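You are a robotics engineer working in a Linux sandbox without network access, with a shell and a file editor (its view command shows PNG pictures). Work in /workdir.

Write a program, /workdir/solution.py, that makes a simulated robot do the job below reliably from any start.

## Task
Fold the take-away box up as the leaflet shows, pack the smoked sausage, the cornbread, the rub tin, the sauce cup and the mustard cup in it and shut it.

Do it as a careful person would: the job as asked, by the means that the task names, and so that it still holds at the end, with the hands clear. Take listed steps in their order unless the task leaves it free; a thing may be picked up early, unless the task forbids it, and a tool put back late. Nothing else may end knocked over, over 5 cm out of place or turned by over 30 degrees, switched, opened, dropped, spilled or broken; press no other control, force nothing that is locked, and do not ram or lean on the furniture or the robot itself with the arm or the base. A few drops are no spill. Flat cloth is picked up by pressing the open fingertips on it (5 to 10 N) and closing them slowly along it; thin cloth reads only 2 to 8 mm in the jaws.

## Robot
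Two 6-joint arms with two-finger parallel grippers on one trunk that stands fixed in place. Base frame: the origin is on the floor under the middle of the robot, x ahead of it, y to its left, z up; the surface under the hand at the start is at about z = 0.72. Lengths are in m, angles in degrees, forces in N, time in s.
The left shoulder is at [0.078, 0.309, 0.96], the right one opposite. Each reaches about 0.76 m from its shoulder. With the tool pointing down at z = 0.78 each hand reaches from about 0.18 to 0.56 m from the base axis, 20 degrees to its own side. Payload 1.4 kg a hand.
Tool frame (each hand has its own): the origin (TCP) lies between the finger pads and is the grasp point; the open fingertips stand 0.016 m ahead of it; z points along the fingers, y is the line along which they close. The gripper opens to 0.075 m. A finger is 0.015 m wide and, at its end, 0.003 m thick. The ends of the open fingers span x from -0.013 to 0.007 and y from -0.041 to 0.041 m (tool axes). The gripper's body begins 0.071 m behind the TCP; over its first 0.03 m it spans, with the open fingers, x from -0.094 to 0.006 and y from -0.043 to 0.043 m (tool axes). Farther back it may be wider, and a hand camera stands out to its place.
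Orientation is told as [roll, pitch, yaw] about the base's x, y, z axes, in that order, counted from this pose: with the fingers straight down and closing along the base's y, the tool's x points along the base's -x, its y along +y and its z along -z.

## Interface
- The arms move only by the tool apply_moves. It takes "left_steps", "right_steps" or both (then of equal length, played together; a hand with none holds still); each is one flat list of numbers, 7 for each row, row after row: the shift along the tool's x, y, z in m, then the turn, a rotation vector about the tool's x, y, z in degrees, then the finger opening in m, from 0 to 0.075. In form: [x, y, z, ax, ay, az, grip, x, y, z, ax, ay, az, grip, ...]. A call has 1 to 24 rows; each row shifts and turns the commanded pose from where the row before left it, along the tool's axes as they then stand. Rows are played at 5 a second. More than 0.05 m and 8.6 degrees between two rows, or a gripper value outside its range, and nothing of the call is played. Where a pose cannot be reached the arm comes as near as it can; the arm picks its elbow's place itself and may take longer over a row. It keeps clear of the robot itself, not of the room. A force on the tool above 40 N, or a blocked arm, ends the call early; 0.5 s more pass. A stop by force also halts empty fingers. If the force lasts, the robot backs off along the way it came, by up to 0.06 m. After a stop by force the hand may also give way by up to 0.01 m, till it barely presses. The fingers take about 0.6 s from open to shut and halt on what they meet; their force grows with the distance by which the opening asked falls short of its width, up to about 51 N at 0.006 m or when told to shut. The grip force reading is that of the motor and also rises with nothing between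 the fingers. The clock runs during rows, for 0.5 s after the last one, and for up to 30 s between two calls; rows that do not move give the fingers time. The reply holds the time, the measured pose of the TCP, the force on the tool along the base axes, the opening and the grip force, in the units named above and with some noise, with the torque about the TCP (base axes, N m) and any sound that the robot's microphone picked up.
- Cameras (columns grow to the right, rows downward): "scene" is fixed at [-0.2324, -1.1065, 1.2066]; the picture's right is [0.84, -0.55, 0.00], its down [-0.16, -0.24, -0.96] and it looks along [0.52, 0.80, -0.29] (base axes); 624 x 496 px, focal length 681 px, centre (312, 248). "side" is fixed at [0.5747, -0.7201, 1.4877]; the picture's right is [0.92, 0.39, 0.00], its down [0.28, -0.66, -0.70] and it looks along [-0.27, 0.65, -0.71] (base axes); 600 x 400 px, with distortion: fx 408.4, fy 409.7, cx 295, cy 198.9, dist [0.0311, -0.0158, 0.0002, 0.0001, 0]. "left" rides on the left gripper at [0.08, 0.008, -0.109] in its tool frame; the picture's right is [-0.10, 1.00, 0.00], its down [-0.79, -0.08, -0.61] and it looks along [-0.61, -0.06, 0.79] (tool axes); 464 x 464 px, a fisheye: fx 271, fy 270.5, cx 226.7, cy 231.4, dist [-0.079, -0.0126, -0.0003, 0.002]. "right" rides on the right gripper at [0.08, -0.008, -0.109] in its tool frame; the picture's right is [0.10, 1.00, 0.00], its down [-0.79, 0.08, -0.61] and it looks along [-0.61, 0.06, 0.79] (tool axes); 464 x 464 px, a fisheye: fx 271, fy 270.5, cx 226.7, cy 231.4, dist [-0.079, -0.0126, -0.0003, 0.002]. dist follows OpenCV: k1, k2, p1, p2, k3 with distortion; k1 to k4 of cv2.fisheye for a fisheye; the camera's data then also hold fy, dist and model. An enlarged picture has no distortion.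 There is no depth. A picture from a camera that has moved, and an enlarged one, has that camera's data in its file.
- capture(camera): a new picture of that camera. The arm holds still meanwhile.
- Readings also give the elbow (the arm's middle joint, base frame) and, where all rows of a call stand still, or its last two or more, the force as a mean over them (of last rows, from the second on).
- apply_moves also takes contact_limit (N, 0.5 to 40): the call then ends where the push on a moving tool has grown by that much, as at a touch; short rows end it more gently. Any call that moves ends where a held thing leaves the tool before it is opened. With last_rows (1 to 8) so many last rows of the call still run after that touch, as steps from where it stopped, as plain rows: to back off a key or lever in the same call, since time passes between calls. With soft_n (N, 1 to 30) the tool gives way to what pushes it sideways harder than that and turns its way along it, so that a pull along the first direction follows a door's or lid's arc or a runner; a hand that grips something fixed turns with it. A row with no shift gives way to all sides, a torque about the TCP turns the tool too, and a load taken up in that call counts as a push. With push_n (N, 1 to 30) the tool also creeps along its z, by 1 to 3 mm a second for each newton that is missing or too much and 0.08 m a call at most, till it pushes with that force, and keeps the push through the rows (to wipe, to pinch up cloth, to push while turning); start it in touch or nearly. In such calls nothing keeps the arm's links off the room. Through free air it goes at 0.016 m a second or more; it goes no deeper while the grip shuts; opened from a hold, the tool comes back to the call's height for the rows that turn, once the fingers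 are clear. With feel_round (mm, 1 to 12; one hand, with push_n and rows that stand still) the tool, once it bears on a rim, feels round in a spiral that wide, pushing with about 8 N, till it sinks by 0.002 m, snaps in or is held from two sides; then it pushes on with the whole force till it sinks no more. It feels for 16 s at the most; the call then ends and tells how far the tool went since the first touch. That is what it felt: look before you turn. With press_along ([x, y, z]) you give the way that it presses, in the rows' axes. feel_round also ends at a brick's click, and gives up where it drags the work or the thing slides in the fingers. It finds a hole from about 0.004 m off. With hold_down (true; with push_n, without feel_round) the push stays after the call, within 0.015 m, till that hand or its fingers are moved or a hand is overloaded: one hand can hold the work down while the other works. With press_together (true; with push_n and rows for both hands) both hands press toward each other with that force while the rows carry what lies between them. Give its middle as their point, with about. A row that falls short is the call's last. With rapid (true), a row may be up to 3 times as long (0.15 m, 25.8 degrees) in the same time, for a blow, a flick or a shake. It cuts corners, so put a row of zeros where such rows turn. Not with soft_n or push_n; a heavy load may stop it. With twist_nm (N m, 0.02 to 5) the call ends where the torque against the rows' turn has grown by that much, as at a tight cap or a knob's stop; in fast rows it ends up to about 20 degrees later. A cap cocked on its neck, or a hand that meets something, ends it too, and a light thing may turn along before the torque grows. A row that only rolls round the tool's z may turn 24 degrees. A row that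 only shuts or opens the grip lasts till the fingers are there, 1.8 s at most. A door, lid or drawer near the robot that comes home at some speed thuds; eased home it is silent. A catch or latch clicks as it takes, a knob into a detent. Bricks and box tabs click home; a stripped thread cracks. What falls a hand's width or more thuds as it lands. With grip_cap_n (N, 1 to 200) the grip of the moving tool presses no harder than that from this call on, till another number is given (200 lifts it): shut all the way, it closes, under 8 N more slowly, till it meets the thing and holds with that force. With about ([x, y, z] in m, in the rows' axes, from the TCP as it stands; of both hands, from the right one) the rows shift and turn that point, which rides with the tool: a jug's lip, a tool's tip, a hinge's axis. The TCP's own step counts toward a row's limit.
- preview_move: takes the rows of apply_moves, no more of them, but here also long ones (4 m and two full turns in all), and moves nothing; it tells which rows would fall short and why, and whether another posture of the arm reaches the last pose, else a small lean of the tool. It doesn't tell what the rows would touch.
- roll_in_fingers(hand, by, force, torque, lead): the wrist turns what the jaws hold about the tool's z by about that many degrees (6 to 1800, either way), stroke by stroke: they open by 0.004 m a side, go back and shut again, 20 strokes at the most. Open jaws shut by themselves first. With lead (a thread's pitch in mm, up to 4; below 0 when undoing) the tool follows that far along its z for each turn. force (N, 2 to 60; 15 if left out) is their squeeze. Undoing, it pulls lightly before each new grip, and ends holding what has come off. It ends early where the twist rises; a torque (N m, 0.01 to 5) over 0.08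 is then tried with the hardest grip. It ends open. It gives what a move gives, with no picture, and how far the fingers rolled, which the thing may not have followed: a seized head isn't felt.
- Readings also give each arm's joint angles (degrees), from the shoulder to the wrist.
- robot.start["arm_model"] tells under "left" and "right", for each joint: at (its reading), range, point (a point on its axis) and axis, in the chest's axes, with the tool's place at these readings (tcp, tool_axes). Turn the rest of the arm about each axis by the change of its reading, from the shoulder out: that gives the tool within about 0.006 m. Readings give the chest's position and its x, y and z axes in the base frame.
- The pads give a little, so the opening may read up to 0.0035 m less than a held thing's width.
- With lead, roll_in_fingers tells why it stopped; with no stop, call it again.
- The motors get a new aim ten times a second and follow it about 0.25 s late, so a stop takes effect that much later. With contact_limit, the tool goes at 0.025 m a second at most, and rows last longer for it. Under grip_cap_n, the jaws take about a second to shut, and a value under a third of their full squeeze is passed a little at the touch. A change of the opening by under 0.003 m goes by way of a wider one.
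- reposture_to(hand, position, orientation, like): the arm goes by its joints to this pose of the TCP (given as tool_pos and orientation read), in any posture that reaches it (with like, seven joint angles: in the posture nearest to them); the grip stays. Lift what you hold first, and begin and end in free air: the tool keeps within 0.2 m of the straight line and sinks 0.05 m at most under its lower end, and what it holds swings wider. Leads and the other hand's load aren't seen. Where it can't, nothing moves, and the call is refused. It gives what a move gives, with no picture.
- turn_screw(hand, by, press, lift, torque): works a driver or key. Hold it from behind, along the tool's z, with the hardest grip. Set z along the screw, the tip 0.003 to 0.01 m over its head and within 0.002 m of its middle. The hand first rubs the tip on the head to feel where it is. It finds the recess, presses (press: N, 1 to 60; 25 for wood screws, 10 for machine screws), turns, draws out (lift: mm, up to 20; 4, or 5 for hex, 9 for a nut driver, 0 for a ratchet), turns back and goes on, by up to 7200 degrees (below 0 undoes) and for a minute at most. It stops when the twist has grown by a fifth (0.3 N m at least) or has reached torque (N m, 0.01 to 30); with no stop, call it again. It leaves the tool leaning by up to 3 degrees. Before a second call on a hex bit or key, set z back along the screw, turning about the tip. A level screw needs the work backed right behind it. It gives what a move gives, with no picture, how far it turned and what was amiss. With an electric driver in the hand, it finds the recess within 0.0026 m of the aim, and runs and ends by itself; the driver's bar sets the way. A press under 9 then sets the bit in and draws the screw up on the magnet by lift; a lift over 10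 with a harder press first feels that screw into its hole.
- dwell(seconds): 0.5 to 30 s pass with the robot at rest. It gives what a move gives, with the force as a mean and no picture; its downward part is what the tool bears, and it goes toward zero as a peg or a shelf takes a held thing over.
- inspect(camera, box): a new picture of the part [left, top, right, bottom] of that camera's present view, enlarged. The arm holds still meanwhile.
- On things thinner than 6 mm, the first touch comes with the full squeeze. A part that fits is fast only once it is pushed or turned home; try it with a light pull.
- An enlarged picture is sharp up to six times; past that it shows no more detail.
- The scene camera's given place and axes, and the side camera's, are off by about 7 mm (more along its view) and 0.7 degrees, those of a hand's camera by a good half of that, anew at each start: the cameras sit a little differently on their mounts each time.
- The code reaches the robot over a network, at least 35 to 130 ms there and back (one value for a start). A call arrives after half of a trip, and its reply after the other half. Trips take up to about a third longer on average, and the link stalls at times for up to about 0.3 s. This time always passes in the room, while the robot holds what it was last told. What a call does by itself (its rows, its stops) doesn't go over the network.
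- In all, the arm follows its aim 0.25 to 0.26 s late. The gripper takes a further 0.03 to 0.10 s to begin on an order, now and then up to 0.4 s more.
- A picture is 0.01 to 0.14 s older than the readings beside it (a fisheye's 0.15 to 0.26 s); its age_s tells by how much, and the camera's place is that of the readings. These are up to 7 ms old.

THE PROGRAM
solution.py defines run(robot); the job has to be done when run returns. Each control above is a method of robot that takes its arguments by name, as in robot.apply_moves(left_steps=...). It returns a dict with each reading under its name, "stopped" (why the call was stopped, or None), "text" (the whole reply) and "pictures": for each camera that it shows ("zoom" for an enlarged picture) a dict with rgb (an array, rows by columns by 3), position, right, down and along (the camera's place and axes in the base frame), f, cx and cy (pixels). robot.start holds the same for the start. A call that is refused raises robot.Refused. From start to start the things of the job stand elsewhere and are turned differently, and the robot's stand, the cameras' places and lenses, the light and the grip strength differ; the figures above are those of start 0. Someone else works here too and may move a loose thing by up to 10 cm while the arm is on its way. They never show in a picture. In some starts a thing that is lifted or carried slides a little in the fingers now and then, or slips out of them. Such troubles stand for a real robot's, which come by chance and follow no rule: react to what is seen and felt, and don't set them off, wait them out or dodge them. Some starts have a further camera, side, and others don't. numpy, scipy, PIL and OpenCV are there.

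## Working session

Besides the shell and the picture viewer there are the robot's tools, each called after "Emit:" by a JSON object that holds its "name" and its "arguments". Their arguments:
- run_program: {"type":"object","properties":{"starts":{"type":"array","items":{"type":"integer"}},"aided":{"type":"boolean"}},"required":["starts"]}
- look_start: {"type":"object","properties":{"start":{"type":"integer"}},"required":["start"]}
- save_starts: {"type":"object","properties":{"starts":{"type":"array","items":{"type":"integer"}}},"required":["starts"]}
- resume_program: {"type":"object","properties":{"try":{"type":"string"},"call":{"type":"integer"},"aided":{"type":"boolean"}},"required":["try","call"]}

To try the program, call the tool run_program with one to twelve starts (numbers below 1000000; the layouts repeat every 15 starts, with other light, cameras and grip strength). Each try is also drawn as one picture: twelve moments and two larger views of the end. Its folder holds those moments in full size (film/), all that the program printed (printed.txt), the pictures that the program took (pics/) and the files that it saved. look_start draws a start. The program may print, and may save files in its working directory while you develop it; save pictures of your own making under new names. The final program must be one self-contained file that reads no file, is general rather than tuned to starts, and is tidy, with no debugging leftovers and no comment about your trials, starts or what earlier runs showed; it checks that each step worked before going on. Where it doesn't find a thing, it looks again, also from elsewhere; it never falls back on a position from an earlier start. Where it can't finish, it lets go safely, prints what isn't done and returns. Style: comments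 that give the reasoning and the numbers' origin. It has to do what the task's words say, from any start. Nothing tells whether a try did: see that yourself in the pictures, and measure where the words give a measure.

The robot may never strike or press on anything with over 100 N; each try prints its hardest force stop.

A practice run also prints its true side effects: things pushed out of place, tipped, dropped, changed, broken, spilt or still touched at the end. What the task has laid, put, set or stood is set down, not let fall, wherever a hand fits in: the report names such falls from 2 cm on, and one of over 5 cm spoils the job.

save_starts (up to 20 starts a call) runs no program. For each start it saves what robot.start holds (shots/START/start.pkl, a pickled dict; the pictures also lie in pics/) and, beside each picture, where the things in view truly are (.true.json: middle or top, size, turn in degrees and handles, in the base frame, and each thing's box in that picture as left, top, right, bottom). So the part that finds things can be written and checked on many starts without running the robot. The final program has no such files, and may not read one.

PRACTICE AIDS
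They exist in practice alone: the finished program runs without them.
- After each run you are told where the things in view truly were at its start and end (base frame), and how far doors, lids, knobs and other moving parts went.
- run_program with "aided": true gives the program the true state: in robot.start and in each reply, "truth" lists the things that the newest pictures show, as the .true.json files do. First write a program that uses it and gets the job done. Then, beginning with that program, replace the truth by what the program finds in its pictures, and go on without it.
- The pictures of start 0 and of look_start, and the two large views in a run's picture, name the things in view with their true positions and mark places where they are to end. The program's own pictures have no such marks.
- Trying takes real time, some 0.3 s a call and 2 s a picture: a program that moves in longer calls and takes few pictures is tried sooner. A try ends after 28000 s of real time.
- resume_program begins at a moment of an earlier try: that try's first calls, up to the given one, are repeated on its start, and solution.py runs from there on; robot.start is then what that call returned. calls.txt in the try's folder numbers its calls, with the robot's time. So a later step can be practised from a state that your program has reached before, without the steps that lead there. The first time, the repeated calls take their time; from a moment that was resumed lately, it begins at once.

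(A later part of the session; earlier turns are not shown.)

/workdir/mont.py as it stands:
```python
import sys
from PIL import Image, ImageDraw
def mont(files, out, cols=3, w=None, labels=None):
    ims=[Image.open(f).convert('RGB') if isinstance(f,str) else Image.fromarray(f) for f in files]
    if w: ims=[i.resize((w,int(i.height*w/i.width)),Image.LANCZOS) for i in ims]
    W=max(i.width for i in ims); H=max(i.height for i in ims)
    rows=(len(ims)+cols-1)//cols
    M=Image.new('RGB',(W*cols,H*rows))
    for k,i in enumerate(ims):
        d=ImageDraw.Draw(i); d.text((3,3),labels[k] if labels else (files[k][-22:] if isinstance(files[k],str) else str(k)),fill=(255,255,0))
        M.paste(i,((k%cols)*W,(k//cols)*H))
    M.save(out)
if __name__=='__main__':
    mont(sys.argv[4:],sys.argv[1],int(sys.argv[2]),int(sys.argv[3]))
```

Emit:
{"name": "run_program", "arguments": {"starts": [20,21,22,23], "aided": true}}

```text
start 20: the program ran to its end; ended at 620 s after 289 calls; force stops 0; side effects: none; picture: runs/052_start20/film.png
truly, at the start (base frame, m): take-away box middle [0.45, -0.016, 0.721], turned -175.0 degrees; smoked sausage middle [0.361, 0.318, 0.739], turned 168.0 degrees; take-away box inside top [0.45, -0.018, 0.723], turned -175.0 degrees; cornbread middle [0.479, 0.293, 0.741], turned 78.0 degrees; rub tin middle [0.501, -0.447, 0.739], turned -97.0 degrees; sauce cup middle [0.332, -0.426, 0.742], turned -97.0 degrees; mustard cup middle [0.416, -0.437, 0.742], turned -97.0 degrees; take-away box right lid wing middle [0.352, -0.255, 0.721], turned to 0.0 degrees (shut 90.0, open 0.0); take-away box right back ear middle [0.332, -0.142, 0.721], turned to 0.0 degrees (shut 90.0, open 0.0); take-away box right front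 ear middle [0.313, 0.087, 0.721], turned to -0.0 degrees (shut 90.0, open 0.0); take-away box lid middle [0.469, -0.242, 0.721], turned to 0.0 degrees (shut 90.0, open 0.0); take-away box back wall middle [0.46, -0.132, 0.721], turned to -0.0 degrees (shut 90.0, open 0.0); take-away box right side middle [0.322, -0.027, 0.721], turned to 0.0 degrees (shut 90.0, open 0.0); take-away box lid flap middle [0.478, -0.347, 0.721], turned to 0.0 degrees (shut 90.0, open 0.0); take-away box front wall middle [0.44, 0.099, 0.721], turned to -0.0 degrees (shut 90.0, open 0.0); take-away box wall top middle [0.438, 0.129, 0.721], turned to -0.0 degrees (shut 90.0, open 0.0)
truly, at the end (base frame, m): take-away box middle [0.394, 0.014, 0.721], turned 170.0 degrees; smoked sausage middle [0.361, 0.318, 0.739], turned 168.0 degrees; take-away box inside top [0.394, 0.012, 0.723], turned 170.0 degrees; cornbread middle [0.479, 0.293, 0.741], turned 78.0 degrees; rub tin middle [0.501, -0.447, 0.739], turned -97.0 degrees; sauce cup middle [0.332, -0.426, 0.742], turned -97.0 degrees; mustard cup middle [0.416, -0.437, 0.742], turned -97.0 degrees; take-away box inner wall middle [0.412, 0.112, 0.784], turned to 39.4 degrees (shut 90.0, open 0.0); take-away box wall top middle [0.416, 0.134, 0.766], turned to 54.5 degrees (shut 90.0, open 0.0); take-away box front wall middle [0.413, 0.118, 0.742], turned to 50.1 degrees (shut 90.0, open 0.0); take-away box left back ear middle [0.45, -0.093, 0.748], turned to 71.3 degrees (shut 90.0, open 0.0); take-away box right front ear middle [0.339, 0.112, 0.748], turned to 87.3 degrees (shut 90.0, open 0.0); take-away box left side middle [0.494, -0.004, 0.748], turned to 90.1 degrees (shut 90.0, open 0.0); take-away box left front ear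 middle [0.481, 0.087, 0.748], turned to 87.3 degrees (shut 90.0, open 0.0); take-away box back wall middle [0.373, -0.1, 0.722], turned to 0.1 degrees (shut 90.0, open 0.0); take-away box right back ear middle [0.307, -0.061, 0.748], turned to 82.9 degrees (shut 90.0, open 0.0)
truly, parts that move: take-away box right lid wing turns from 90 (shut) to 0 (open) degrees: 0 at the start, 0 to 0.2 on the way, 0.2 at the end; take-away box right back ear turns from 90 (shut) to 0 (open) degrees: 0 at the start, -73.7 to 144.5 on the way, 82.9 at the end; take-away box right front ear turns from 90 (shut) to 0 (open) degrees: -0 at the start, -73.8 to 144.3 on the way, 87.3 at the end; take-away box lid turns from 90 (shut) to 0 (open) degrees: 0 at the start, -0.2 to 0.6 on the way, 0.5 at the end; take-away box back wall turns from 90 (shut) to 0 (open) degrees: -0 at the start, -0.8 to 0.3 on the way, 0.1 at the end; take-away box right side turns from 90 (shut) to 0 (open) degrees: 0 at the start, 0 to 159.8 on the way, 87 at the end; take-away box lid flap turns from 90 (shut) to 0 (open) degrees: 0 at the start, 0 to 0 on the way, 0 at the end; take-away box front wall turns from 90 (shut) to 0 (open) degrees: -0 at the start, -1 to 90.9 on the way, 50.1 at the end

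start 21: the program ran to its end; ended at 733 s after 323 calls; force stops 2, the hardest at 40 N; side effects: none; picture: runs/052_start21/film.png
truly, at the start (base frame, m): take-away box middle [0.408, 0.085, 0.721], turned -168.0 degrees; smoked sausage middle [0.326, 0.518, 0.739], turned 67.0 degrees; take-away box inside top [0.408, 0.083, 0.723], turned -168.0 degrees; cornbread middle [0.28, 0.407, 0.741], turned -23.0 degrees; rub tin middle [0.462, -0.332, 0.739], turned -89.0 degrees; sauce cup middle [0.292, -0.336, 0.742], turned -89.0 degrees; mustard cup middle [0.377, -0.334, 0.742], turned -89.0 degrees; take-away box right lid wing middle [0.341, -0.165, 0.721], turned to 0.0 degrees (shut 90.0, open 0.0); take-away box lid middle [0.456, -0.137, 0.721], turned to 0.0 degrees (shut 90.0, open 0.0); take-away box right back ear middle [0.307, -0.055, 0.721], turned to 0.0 degrees (shut 90.0, open 0.0); take-away box lid flap middle [0.478, -0.24, 0.721], turned to 0.0 degrees (shut 90.0, open 0.0); take-away box back wall middle [0.432, -0.029, 0.721], turned to -0.0 degrees (shut 90.0, open 0.0); sauce board middle [0.377, -0.334, 0.724], turned -89.0 degrees; take-away box right front ear middle [0.258, 0.17, 0.721], turned to -0.0 degrees (shut 90.0, open 0.0); take-away box front wall middle [0.383, 0.198, 0.721], turned to -0.0 degrees (shut 90.0, open 0.0); take-away box right side middle [0.282, 0.057, 0.721], turned to 0.0 degrees (shut 90.0, open 0.0)
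truly, at the end (base frame, m): take-away box middle [0.43, 0.114, 0.722], turned 176.0 degrees; smoked sausage middle [0.326, 0.518, 0.739], turned 67.0 degrees; take-away box inside top [0.43, 0.112, 0.723], turned 176.0 degrees; cornbread middle [0.28, 0.407, 0.741], turned -23.0 degrees; rub tin middle [0.462, -0.332, 0.739], turned -89.0 degrees; sauce cup middle [0.292, -0.336, 0.742], turned -89.0 degrees; mustard cup middle [0.377, -0.334, 0.742], turned -89.0 degrees; take-away box inner wall middle [0.438, 0.214, 0.784], turned to 37.8 degrees (shut 90.0, open 0.0); take-away box wall top middle [0.439, 0.235, 0.766], turned to 55.1 degrees (shut 90.0, open 0.0); take-away box front wall middle [0.438, 0.219, 0.742], turned to 50.2 degrees (shut 90.0, open 0.0); take-away box right front ear middle [0.365, 0.205, 0.748], turned to 87.5 degrees (shut 90.0, open 0.0); take-away box left back ear middle [0.497, 0.014, 0.748], turned to 71.7 degrees (shut 90.0, open 0.0); take-away box right back ear middle [0.352, 0.029, 0.748], turned to 82.2 degrees (shut 90.0, open 0.0); take-away box left front ear middle [0.509, 0.195, 0.748], turned to 87.3 degrees (shut 90.0, open 0.0); take-away box back wall middle [0.422, -0.002, 0.721], turned to -0.0 degrees (shut 90.0, open 0.0); take-away box right side middle [0.329, 0.121, 0.748], turned to 90.3 degrees (shut 90.0, open 0.0)
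truly, parts that move: take-away box right lid wing turns from 90 (shut) to 0 (open) degrees: 0 at the start, 0 to 0.3 on the way, 0.3 at the end; take-away box lid turns from 90 (shut) to 0 (open) degrees: 0 at the start, -0.2 to 2 on the way, 0.6 at the end; take-away box right back ear turns from 90 (shut) to 0 (open) degrees: 0 at the start, -68.7 to 143.5 on the way, 82.2 at the end; take-away box lid flap turns from 90 (shut) to 0 (open) degrees: 0 at the start, 0 to 0.1 on the way, 0.1 at the end; take-away box back wall turns from 90 (shut) to 0 (open) degrees: -0 at the start, -1.4 to 0.7 on the way, -0 at the end; take-away box right front ear turns from 90 (shut) to 0 (open) degrees: -0 at the start, -64 to 144 on the way, 87.5 at the end; take-away box front wall turns from 90 (shut) to 0 (open) degrees: -0 at the start, -3 to 91 on the way, 50.2 at the end; take-away box right side turns from 90 (shut) to 0 (open) degrees: 0 at the start, 0 to 158 on the way, 90.3 at the end

start 22: the program ran to its end; ended at 516 s after 252 calls; force stops 0; side effects: none; picture: runs/052_start22/film.png
truly, at the start (base frame, m): take-away box middle [0.418, -0.008, 0.721], turned -179.0 degrees; smoked sausage middle [0.302, 0.27, 0.739], turned -102.0 degrees; take-away box inside top [0.418, -0.009, 0.723], turned -179.0 degrees; cornbread middle [0.327, 0.388, 0.741], turned 168.0 degrees; rub tin middle [0.532, -0.447, 0.739], turned -91.0 degrees; sauce cup middle [0.362, -0.442, 0.742], turned -91.0 degrees; mustard cup middle [0.447, -0.445, 0.742], turned -91.0 degrees; take-away box right front ear middle [0.287, 0.104, 0.721], turned to -0.0 degrees (shut 90.0, open 0.0); take-away box right side middle [0.289, -0.011, 0.721],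 turned to 0.0 degrees (shut 90.0, open 0.0); take-away box front wall middle [0.415, 0.108, 0.721], turned to -0.0 degrees (shut 90.0, open 0.0); take-away box wall top middle [0.414, 0.138, 0.721], turned to -0.0 degrees (shut 90.0, open 0.0); take-away box inner wall middle [0.414, 0.167, 0.721], turned to -0.0 degrees (shut 90.0, open 0.0); sauce board middle [0.447, -0.445, 0.724], turned -91.0 degrees; take-away box right back ear middle [0.292, -0.126, 0.721], turned to 0.0 degrees (shut 90.0, open 0.0); take-away box left front ear middle [0.543, 0.11, 0.721], turned to -0.0 degrees (shut 90.0, open 0.0); take-away box back wall middle [0.42, -0.123, 0.721], turned to -0.0 degrees (shut 90.0, open 0.0)
truly, at the end (base frame, m): take-away box middle [0.384, 0.007, 0.722], turned 167.0 degrees; smoked sausage middle [0.317, 0.296, 0.739], turned -95.0 degrees; take-away box inside top [0.384, 0.005, 0.723], turned 167.0 degrees; cornbread middle [0.328, 0.415, 0.741], turned 175.0 degrees; rub tin middle [0.525, -0.472, 0.739], turned -80.0 degrees; sauce cup middle [0.358, -0.502, 0.742], turned -80.0 degrees; mustard cup middle [0.442, -0.487, 0.742], turned -80.0 degrees; take-away box right back ear middle [0.291, -0.063, 0.75], turned to 82.7 degrees (shut 90.0, open 0.0); take-away box inner wall middle [0.425, 0.177, 0.722], turned to -0.1 degrees (shut 90.0, open 0.0); take-away box wall top middle [0.418, 0.149, 0.722], turned to 0.1 degrees (shut 90.0, open 0.0); take-away box front wall middle [0.411, 0.12, 0.722], turned to -0.0 degrees (shut 90.0, open 0.0); take-away box right side middle [0.284, 0.031, 0.748], turned to 85.6 degrees (shut 90.0, open 0.0); take-away box back wall middle [0.358, -0.106, 0.721], turned to 0.0 degrees (shut 90.0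, open 0.0); take-away box right front ear middle [0.332, 0.111, 0.75], turned to 83.4 degrees (shut 90.0, open 0.0); take-away box left front ear middle [0.53, 0.083, 0.746], turned to -42.8 degrees (shut 90.0, open 0.0); take-away box left back ear middle [0.437, -0.102, 0.751], turned to 74.7 degrees (shut 90.0, open 0.0)
truly, parts that move: take-away box right front ear turns from 90 (shut) to 0 (open) degrees: -0 at the start, -75.5 to 144.8 on the way, 83.4 at the end; take-away box right side turns from 90 (shut) to 0 (open) degrees: 0 at the start, 0 to 160.3 on the way, 85.6 at the end; take-away box front wall turns from 90 (shut) to 0 (open) degrees: -0 at the start, -2.3 to 0.3 on the way, -0 at the end; take-away box wall top turns from 90 (shut) to 0 (open) degrees: -0 at the start, -0.3 to 0.9 on the way, 0.1 at the end; take-away box inner wall turns from 90 (shut) to 0 (open) degrees: -0 at the start, -0.1 to 1.2 on the way, -0.1 at the end; take-away box right back ear turns from 90 (shut) to 0 (open) degrees: 0 at the start, -75.4 to 142.9 on the way, 82.7 at the end; take-away box left front ear turns from 90 (shut) to 0 (open) degrees: -0 at the start, -78.5 to -0 on the way, -42.8 at the end; take-away box back wall turns from 90 (shut) to 0 (open) degrees: -0 at the start, -0.8 to 0.3 on the way, 0 at the end

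start 23: the program ran to its end; ended at 449 s after 239 calls; force stops 0; side effects: none; picture: runs/052_start23/film.png
truly, at the start (base frame, m): take-away box middle [0.479, 0.031, 0.721], turned -174.0 degrees; smoked sausage middle [0.518, 0.46, 0.739], turned 69.0 degrees; take-away box inside top [0.48, 0.029, 0.723], turned -174.0 degrees; cornbread middle [0.476, 0.348, 0.741], turned -21.0 degrees; rub tin middle [0.554, -0.443, 0.739], turned -91.0 degrees; sauce cup middle [0.384, -0.441, 0.742], turned -91.0 degrees; mustard cup middle [0.469, -0.442, 0.742], turned -91.0 degrees; take-away box right front ear middle [0.34, 0.131, 0.721], turned to -0.0 degrees (shut 90.0, open 0.0); take-away box right side middle [0.352, 0.017, 0.721], turned to 0.0 degrees (shut 90.0, open 0.0); sauce board middle [0.469, -0.442, 0.724], turned -91.0 degrees; take-away box front wall middle [0.467, 0.146, 0.721], turned to -0.0 degrees (shut 90.0, open 0.0); take-away box wall top middle [0.464, 0.175, 0.721], turned to -0.0 degrees (shut 90.0, open 0.0); take-away box inner wall middle [0.461, 0.205, 0.721], turned to -0.0 degrees (shut 90.0, open 0.0); take-away box right back ear middle [0.364, -0.097, 0.721], turned to 0.0 degrees (shut 90.0, open 0.0); take-away box back wall middle [0.492, -0.085, 0.721], turned to -0.0 degrees (shut 90.0, open 0.0); take-away box left front ear middle [0.595, 0.158, 0.721], turned to -0.0 degrees (shut 90.0, open 0.0)
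truly, at the end (base frame, m): take-away box middle [0.509, 0.024, 0.721], turned -176.0 degrees; smoked sausage middle [0.518, 0.46, 0.739], turned 69.0 degrees; take-away box inside top [0.509, 0.023, 0.723], turned -176.0 degrees; cornbread middle [0.476, 0.348, 0.741], turned -21.0 degrees; rub tin middle [0.554, -0.443, 0.739], turned -91.0 degrees; sauce cup middle [0.384, -0.441, 0.742], turned -91.0 degrees; mustard cup middle [0.469, -0.442, 0.742], turned -91.0 degrees; take-away box right side middle [0.391, 0.016, 0.743], turned to 53.2 degrees (shut 90.0, open 0.0); take-away box front wall middle [0.5, 0.14, 0.722], turned to 0.0 degrees (shut 90.0, open 0.0); take-away box right front ear middle [0.383, 0.13, 0.743], turned to -0.0 degrees (shut 90.0, open 0.0); take-away box right back ear middle [0.4, -0.099, 0.743], turned to 0.0 degrees (shut 90.0, open 0.0); take-away box wall top middle [0.498, 0.17, 0.722], turned to -0.0 degrees (shut 90.0, open 0.0); take-away box left front ear middle [0.628, 0.148, 0.722], turned to 0.0 degrees (shut 90.0, open 0.0); take-away box left side middle [0.636, 0.034, 0.722], turned to 0.2 degrees (shut 90.0, open 0.0); take-away box inner wall middle [0.496, 0.199, 0.722], turned to -0.0 degrees (shut 90.0, open 0.0); take-away box back wall middle [0.517, -0.091, 0.722], turned to 0.0 degrees (shut 90.0, open 0.0)
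truly, parts that move: take-away box right front ear turns from 90 (shut) to 0 (open) degrees: -0 at the start, -0 to -0 on the way, -0 at the end; take-away box right side turns from 90 (shut) to 0 (open) degrees: 0 at the start, 0 to 88.8 on the way, 53.2 at the end; take-away box front wall turns from 90 (shut) to 0 (open) degrees: -0 at the start, -0 to 0.8 on the way, 0 at the end; take-away box wall top turns from 90 (shut) to 0 (open) degrees: -0 at the start, -0 to -0 on the way, -0 at the end; take-away box inner wall turns from 90 (shut) to 0 (open) degrees: -0 at the start, -0 to -0 on the way, -0 at the end; take-away box right back ear turns from 90 (shut) to 0 (open) degrees: 0 at the start, 0 to 0.1 on the way, 0 at the end; take-away box back wall turns from 90 (shut) to 0 (open) degrees: -0 at the start, -0 to 0.1 on the way, 0 at the end; take-away box left front ear turns from 90 (shut) to 0 (open) degrees: -0 at the start, -0 to -0 on the way, 0 at the end
```

```bash
cd /workdir; grep -v "^  look\|ready\|twisted\|closed\|MARK\|cheat" runs/052_start20/log.txt | cut -c1-170 | sed 's/measure/m/' | awk '!/\|  $/ || !/ m /' | head -130
```

```text
10 t11 survey [ 0.441 -0.012  3.242] [-0.9 -0.7  1.2  2.6 -1.1 -0.   0.8  0.3 -1.1  2.3  0.1  0.2] |  
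PLAN side+ 3.4 ['r']
PLACE 0.9 [ 0.387 -0.071] 133.0
16 t53 slid l 101,-4,3/64,61,8 e -4,16,3 F -1,3,13 w75 g0 |  | dB 3,1 -1
PLAN side+ 3.3 ['r']
PLACE 1.0 [ 0.4   -0.078] 131.0
25 t99 slid l 97,-1,3/60,64,4 e 9,10,1 F -1,5,14 w75 g0 |  
PLAN side+ 3.1 ['r']
37 t127 shut P16-24 lean-36 r 103,1,7/161,1,5 e 6,2,-2 F -2,0,13 w58 g7 |  
38 t130 rolled r 108,2,5/150,2,30 e 7,3,-7 F -2,-0,23 w49 g0 | side+=9 
47 t145 shut P16-23 lean-36 r 95,0,6/159,1,4 e 4,2,-2 F -0,1,16 w64 g8 |  
48 t148 rolled r 102,-1,5/150,-1,32 e 6,0,-5 F -2,1,20 w55 g0 | side+=17 
52 t152 m side+ | side+=14 
PLAN side+ 2.0 ['r', 'l']
64 t174 aim 160 felt 155 r 53 slid 15 r 68,35,29 e 2,-0,10 F 9,4,21 w0 g39 | side+=146 backE+=-21 frontE+=-21 | dB -2,-1 0
65 t176 aim 161 felt 165 r 54 slid 15 r 63,34,20 e -2,-1,2 F 5,1,14 w0 g40 | side+=160 backE+=-74 frontE+=-74 
66 t179 aim 157 felt 163 r 55 slid 15 r 62,35,23 e -4,-0,2 F 1,0,8 w0 g39 | side+=159 backE+=-73 frontE+=-73 
67 t181 aim 153 felt 163 r 56 slid 15 r 62,34,23 e -6,-1,-0 F -1,-2,6 w0 g39 | side+=158 backE+=-70 frontE+=-70 
68 t183 aim 149 felt 163 r 56 slid 16 r 63,35,23 e -6,-0,-3 F 1,-1,3 w0 g40 | side+=157 backE+=-67 frontE+=-67 
TROUBLE the side+ does not follow the finger
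73 t188 m floor | side+=92 backE+=-38 frontE+=-38 | dB -21,1 -2
PLAN side- inf ['l']
PLACE 1.0 [0.387 0.021] 135.0
83 t233 slid r 130,-110,32 e 1,-1,1 F 2,2,0 w2 g51 |  | dB 62,-32 -48
PLAN side- 0.8 ['r']
94 t252 shut P24-24 lean0 r -154,32,-3/-89,32,-0 e 0,1,-3 F -1,-1,24 w64 g14 |  
95 t256 rolled r -134,33,24/-92,34,0 e 5,3,-6 F 2,-1,26 w48 g0 | side-=14 
PLAN side- 0.7 ['r', 'l']
111 t280 aim 160 felt 151 r 37 slid 2 r -72,46,23 e -7,11,4 F -8,2,19 w0 g39 | side-=145 backE-=-20 frontE-=-20 
112 t282 aim 166 felt 165 r 36 slid 1 r -69,47,13 e -5,12,-1 F -7,2,17 w0 g40 | backE-=-73 side-=160 frontE-=-73 
113 t284 aim 162 felt 161 r 35 slid 1 r -70,46,16 e -5,11,-1 F -5,1,10 w0 g39 | backE-=-75 frontE-=-75 
114 t286 aim 158 felt 160 r 36 slid 2 r -70,46,17 e -4,11,-3 F -4,1,7 w0 g39 | backE-=-73 side-=159 frontE-=-73 
115 t289 aim 155 felt 158 r 35 slid 1 r -71,46,17 e -4,11,-5 F -3,1,6 w0 g39 | backE-=-70 side-=158 frontE-=-70 
119 t294 m side- | side-=93 backE-=-40 frontE-=-40 
PLAN front ear+ 0.3 ['l', 'r']
138 t325 m front ear+ | frontE+=83 
PLAN back ear- 1.3 ['r', 'l']
154 t355 m back ear- | backE-=72 
PLAN back ear+ 20.4 ['r', 'l']
PLACE 0.3 [0.417 0.005] -170.0
164 t401 slid r 28,75,32 e -0,3,1 F 0,-0,-2 w2 g51 | side+=86 | dB -30,-7 54 z3 t1
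PLAN front ear- 0.2 ['l', 'r']
184 t436 m front ear- | frontE-=76 
PLAN back ear+ 0.9 ['r', 'l']
200 t469 m back ear+ | backE+=83 
PLAN edge 2.7 ['l']
210 t486 shut P19-26 lean-24 l 8,-140,2/9,-202,-1 e 5,-3,-3 F -1,1,20 w62 g8 |  
211 t489 rolled l 8,-137,-0/8,-190,28 e 4,1,-6 F 2,1,29 w60 g6 | inner=15 top=22 
216 t497 m inner | inner=-0 top=5 
PLAN edge 10.6 ['l']
PLACE 1.0 [0.383 0.009] 171.0
225 t524 slid l 119,-46,32 e 0,0,1 F -0,2,-1 w2 g51 |  | dB 24,-11 -19 z2 t1
PLAN edge 1.1 ['l']
236 t544 shut P26-26 lean-12 l 10,-137,-8/10,-200,-5 e 7,0,-9 F -1,-1,30 w63 g10 |  
237 t547 rolled l 5,-136,-1/5,-175,25 e 2,8,-7 F 1,3,26 w47 g0 |  | dB -1,-2 0
PLAN edge 1.0 ['l']
249 t565 shut P26-26 lean-12 l 11,-136,-8/11,-201,-6 e 7,1,-10 F -1,-2,32 w65 g14 | inner=0 
250 t568 rolled l 6,-137,-1/6,-186,31 e 2,3,-4 F 1,2,28 w59 g7 | inner=18 top=24 
255 t576 m inner | inner=5 top=5 
PLAN front 2.1 ['l', 'r']
267 t593 [25. 14. 30. 38.  4. -5.] [0.  4.  0.3] l -1,-165,63 e -1,-3,1 F 1,-5,-0 w0 g39 | inner=23 top=32 front=15 
268 t594 [55. 17. 40. 38.  3. 12.] [-0.   3.1 -0.7] l -1,-112,88 e -1,1,-0 F 0,-2,-0 w0 g40 | inner=22 top=48 front=44 side-=82 frontE-=78 
269 t595 [85. 17. 40. 38.  3. 35.] [-0.   2.5 -1.7] l -1,-63,89 e -1,4,1 F 1,-2,2 w0 g39 | inner=19 top=45 front=78 side-=81 frontE+=88 frontE-=87 
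270 t597 [46.  3. 18. 38.  0.  0.] [0. 0. 0.] l -1,-160,79 e -1,-8,1 F -1,1,0 w0 g40 | inner=9 top=22 front=36 frontE+=83 frontE-=76 
271 t598 [42.  3. 16. 19.  0.  0.] [0. 0. 0.] l 1,-160,54 e 1,-5,-0 F -0,1,1 w0 g40 |  
272 t599 [70. 12. 26. 19.  4. 15.] [ 0.   3.4 -0.9] l -0,-103,76 e -0,5,-1 F 1,-2,-1 w0 g40 | inner=11 top=27 front=72 frontE+=87 frontE-=85 
273 t600 [90. 20. 30. 19.  6. 45.] [ 0.   4.2 -4.2] l 2,-70,74/2,-93,68 e 2,7,-3 F 2,-4,4 w24 g0 | inner=15 top=39 front=91 frontE+=92 frontE-=96 
274 t602 [90. 52. 30. 19.  8. 78.] [ 0.   1.6 -7.3] l 3,-62,61/3,-95,53 e 3,5,-4 F -1,-1,7 w34 g1 | top=60 inner=21 frontE+=96 side-=84 frontE-=98 
275 t603 [ 90.  85.  34.  19.   8. 108.] [ 0.  -2.6 -8.1] l 3,-65,45/4,-101,37 e 4,-1,-5 F 1,2,7 w37 g2 | top=97 front=88 inner=23 frontE+=90 frontE-=90 side-=90 
277 t605 [ 90.  85.  58.  19.  10. 130.] [-0.  -6.4 -7.7] l 9,-69,32/10,-101,29 e 9,-1,-11 F 1,5,6 w32 g2 | inner=51 | dB 0,-2 0
278 t606 [ 90.  85.  80.  21.  10. 145.] [-0.  -8.2 -5.7] l 9,-76,29/10,-101,29 e 10,-1,-7 F 1,6,7 w26 g3 | front=89 inner=62 
280 t608 closing l 6,-76,30/6,-93,30 e 6,1,2 F 4,-4,11 w17 g31 | top=94 inner=66 | dB 0,-2 0
281 t609 squeezed l 6,-76,31/6,-93,30 e 6,1,3 F 4,-4,12 w17 g21 |  
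283 t610 down l 12,-77,23/12,-94,22 e 12,0,-6 F 3,-2,28 w17 g21 |  
284 t614 held l 12,-76,23/12,-93,22 e 12,1,-5 F 3,-1,29 w17 g22 |  
288 t619 m inner | inner=39 top=54 front=50 frontE+=87 frontE-=87 
Traceback (most recent call last):
  File "solution.py", line 1708, in run
    try: main(robot)
         ~~~~^^^^^^^
  File "solution.py", line 1732, in main
    steps[i]()
    ~~~~~~~~^^
  File "solution.py", line 1730, in <lambda>
    steps=[lambda i=i:step(i) for i in range(len(STEPS))]+[lambda n=n:pack(n) for n in GOODS]+[shut]
                      ~~~~^^^
  File "solution.py", line 1728, in step
    if not job.reached('front'): mark(job,'nofront'); raise Trouble('front')
                                                      ^^^^^^^^^^^^^^^^^^^^^^
<run_path>.Trouble: front
```

```bash
cd /workdir; tail -32 runs/052_start21/log.txt | grep -v "^  " | cut -c1-170 | head -22; grep MARK runs/052_start2[01]/log.txt; python3 mont.py tmp/a.png 4 400 $(ls runs/052_start20/pics/*zoom.png | tail -4) $(ls runs/052_start21/pics/*zoom.png | tail -4)
```

```text
302 t708 [46.  3. 18. 38.  0.  0.] [0. 0. 0.] l 0,-157,79 e 0,-6,1 F 2,0,-0 w0 g42 | inner=9 top=26 front=34 frontE+=83 frontE-=77 
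303 t709 [42.  3. 16. 19.  0.  0.] [0. 0. 0.] l 1,-158,56 e 1,-4,1 F -0,1,1 w0 g42 |  
304 t710 [70. 12. 26. 19.  4. 15.] [-0.   3.4 -0.9] l 2,-102,75 e 2,5,-2 F -2,-2,-1 w0 g42 | inner=11 top=32 front=71 frontE+=86 frontE-=85 
305 t712 [90. 20. 30. 19.  6. 45.] [-0.   4.2 -4.2] l 4,-68,74/4,-92,68 e 4,8,-2 F -0,-2,3 w25 g0 | inner=14 top=44 front=91 frontE+=94 frontE-=96 
306 t713 [90. 52. 30. 19.  8. 78.] [-0.   1.6 -7.3] l 4,-60,62/4,-94,53 e 4,6,-3 F -0,-0,8 w35 g1 | top=65 inner=21 frontE+=98 frontE-=98 
307 t714 [ 90.  85.  34.  19.   8. 108.] [ 0.  -2.6 -8.1] l 4,-62,43/4,-98,35 e 4,3,-7 F 0,2,8 w36 g2 | top=98 inner=25 frontE+=92 frontE-=90 side+=90 
309 t716 [ 90.  85.  58.  19.  10. 130.] [-0.  -6.4 -7.7] l 5,-69,35/5,-100,31 e 5,0,-8 F 1,5,5 w31 g3 | front=90 inner=49 frontE+=90 
310 t718 [ 90.  85.  80.  21.  10. 145.] [ 0.  -8.2 -5.7] l 5,-75,32/5,-100,31 e 5,0,-4 F 2,5,7 w26 g3 | inner=61 
312 t719 closing l 6,-75,32/6,-92,31 e 6,2,4 F 0,-1,11 w17 g33 | top=94 inner=67 | dB 0,-2 0
313 t721 squeezed l 6,-75,32/6,-92,31 e 6,2,4 F -0,-2,12 w17 g23 |  
315 t722 down l 10,-76,28/10,-93,28 e 10,1,-0 F -1,-3,28 w17 g23 |  
316 t726 held l 10,-77,27/10,-93,27 e 10,0,-1 F 0,-1,28 w17 g23 |  
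STOP stopped in row 2 (left hand): the force on the tool passed its limit at 40 N (the readings are from after the stop); the commanded pose is now the measured one [('le
TROUBLE a move fell short: stopped in row 2 (left hand): the force on the tool passed its limit at 40 N (the readings are from after the stop); the commanded pose is now 
322 t733 measure floor | inner=38 top=55 front=50 frontE+=88 frontE-=87 | dB 1,6 0
MARK nofront 323
Traceback (most recent call last):
<run_path>.Trouble: front

runs/052_start20/log.txt:MARK s1 121
runs/052_start20/log.txt:MARK s2 201
runs/052_start20/log.txt:MARK s3 255
runs/052_start20/log.txt:MARK nofront 289
runs/052_start21/log.txt:MARK s1 179
runs/052_start21/log.txt:MARK s2 272
runs/052_start21/log.txt:MARK s3 287
runs/052_start21/log.txt:MARK nofront 323
```

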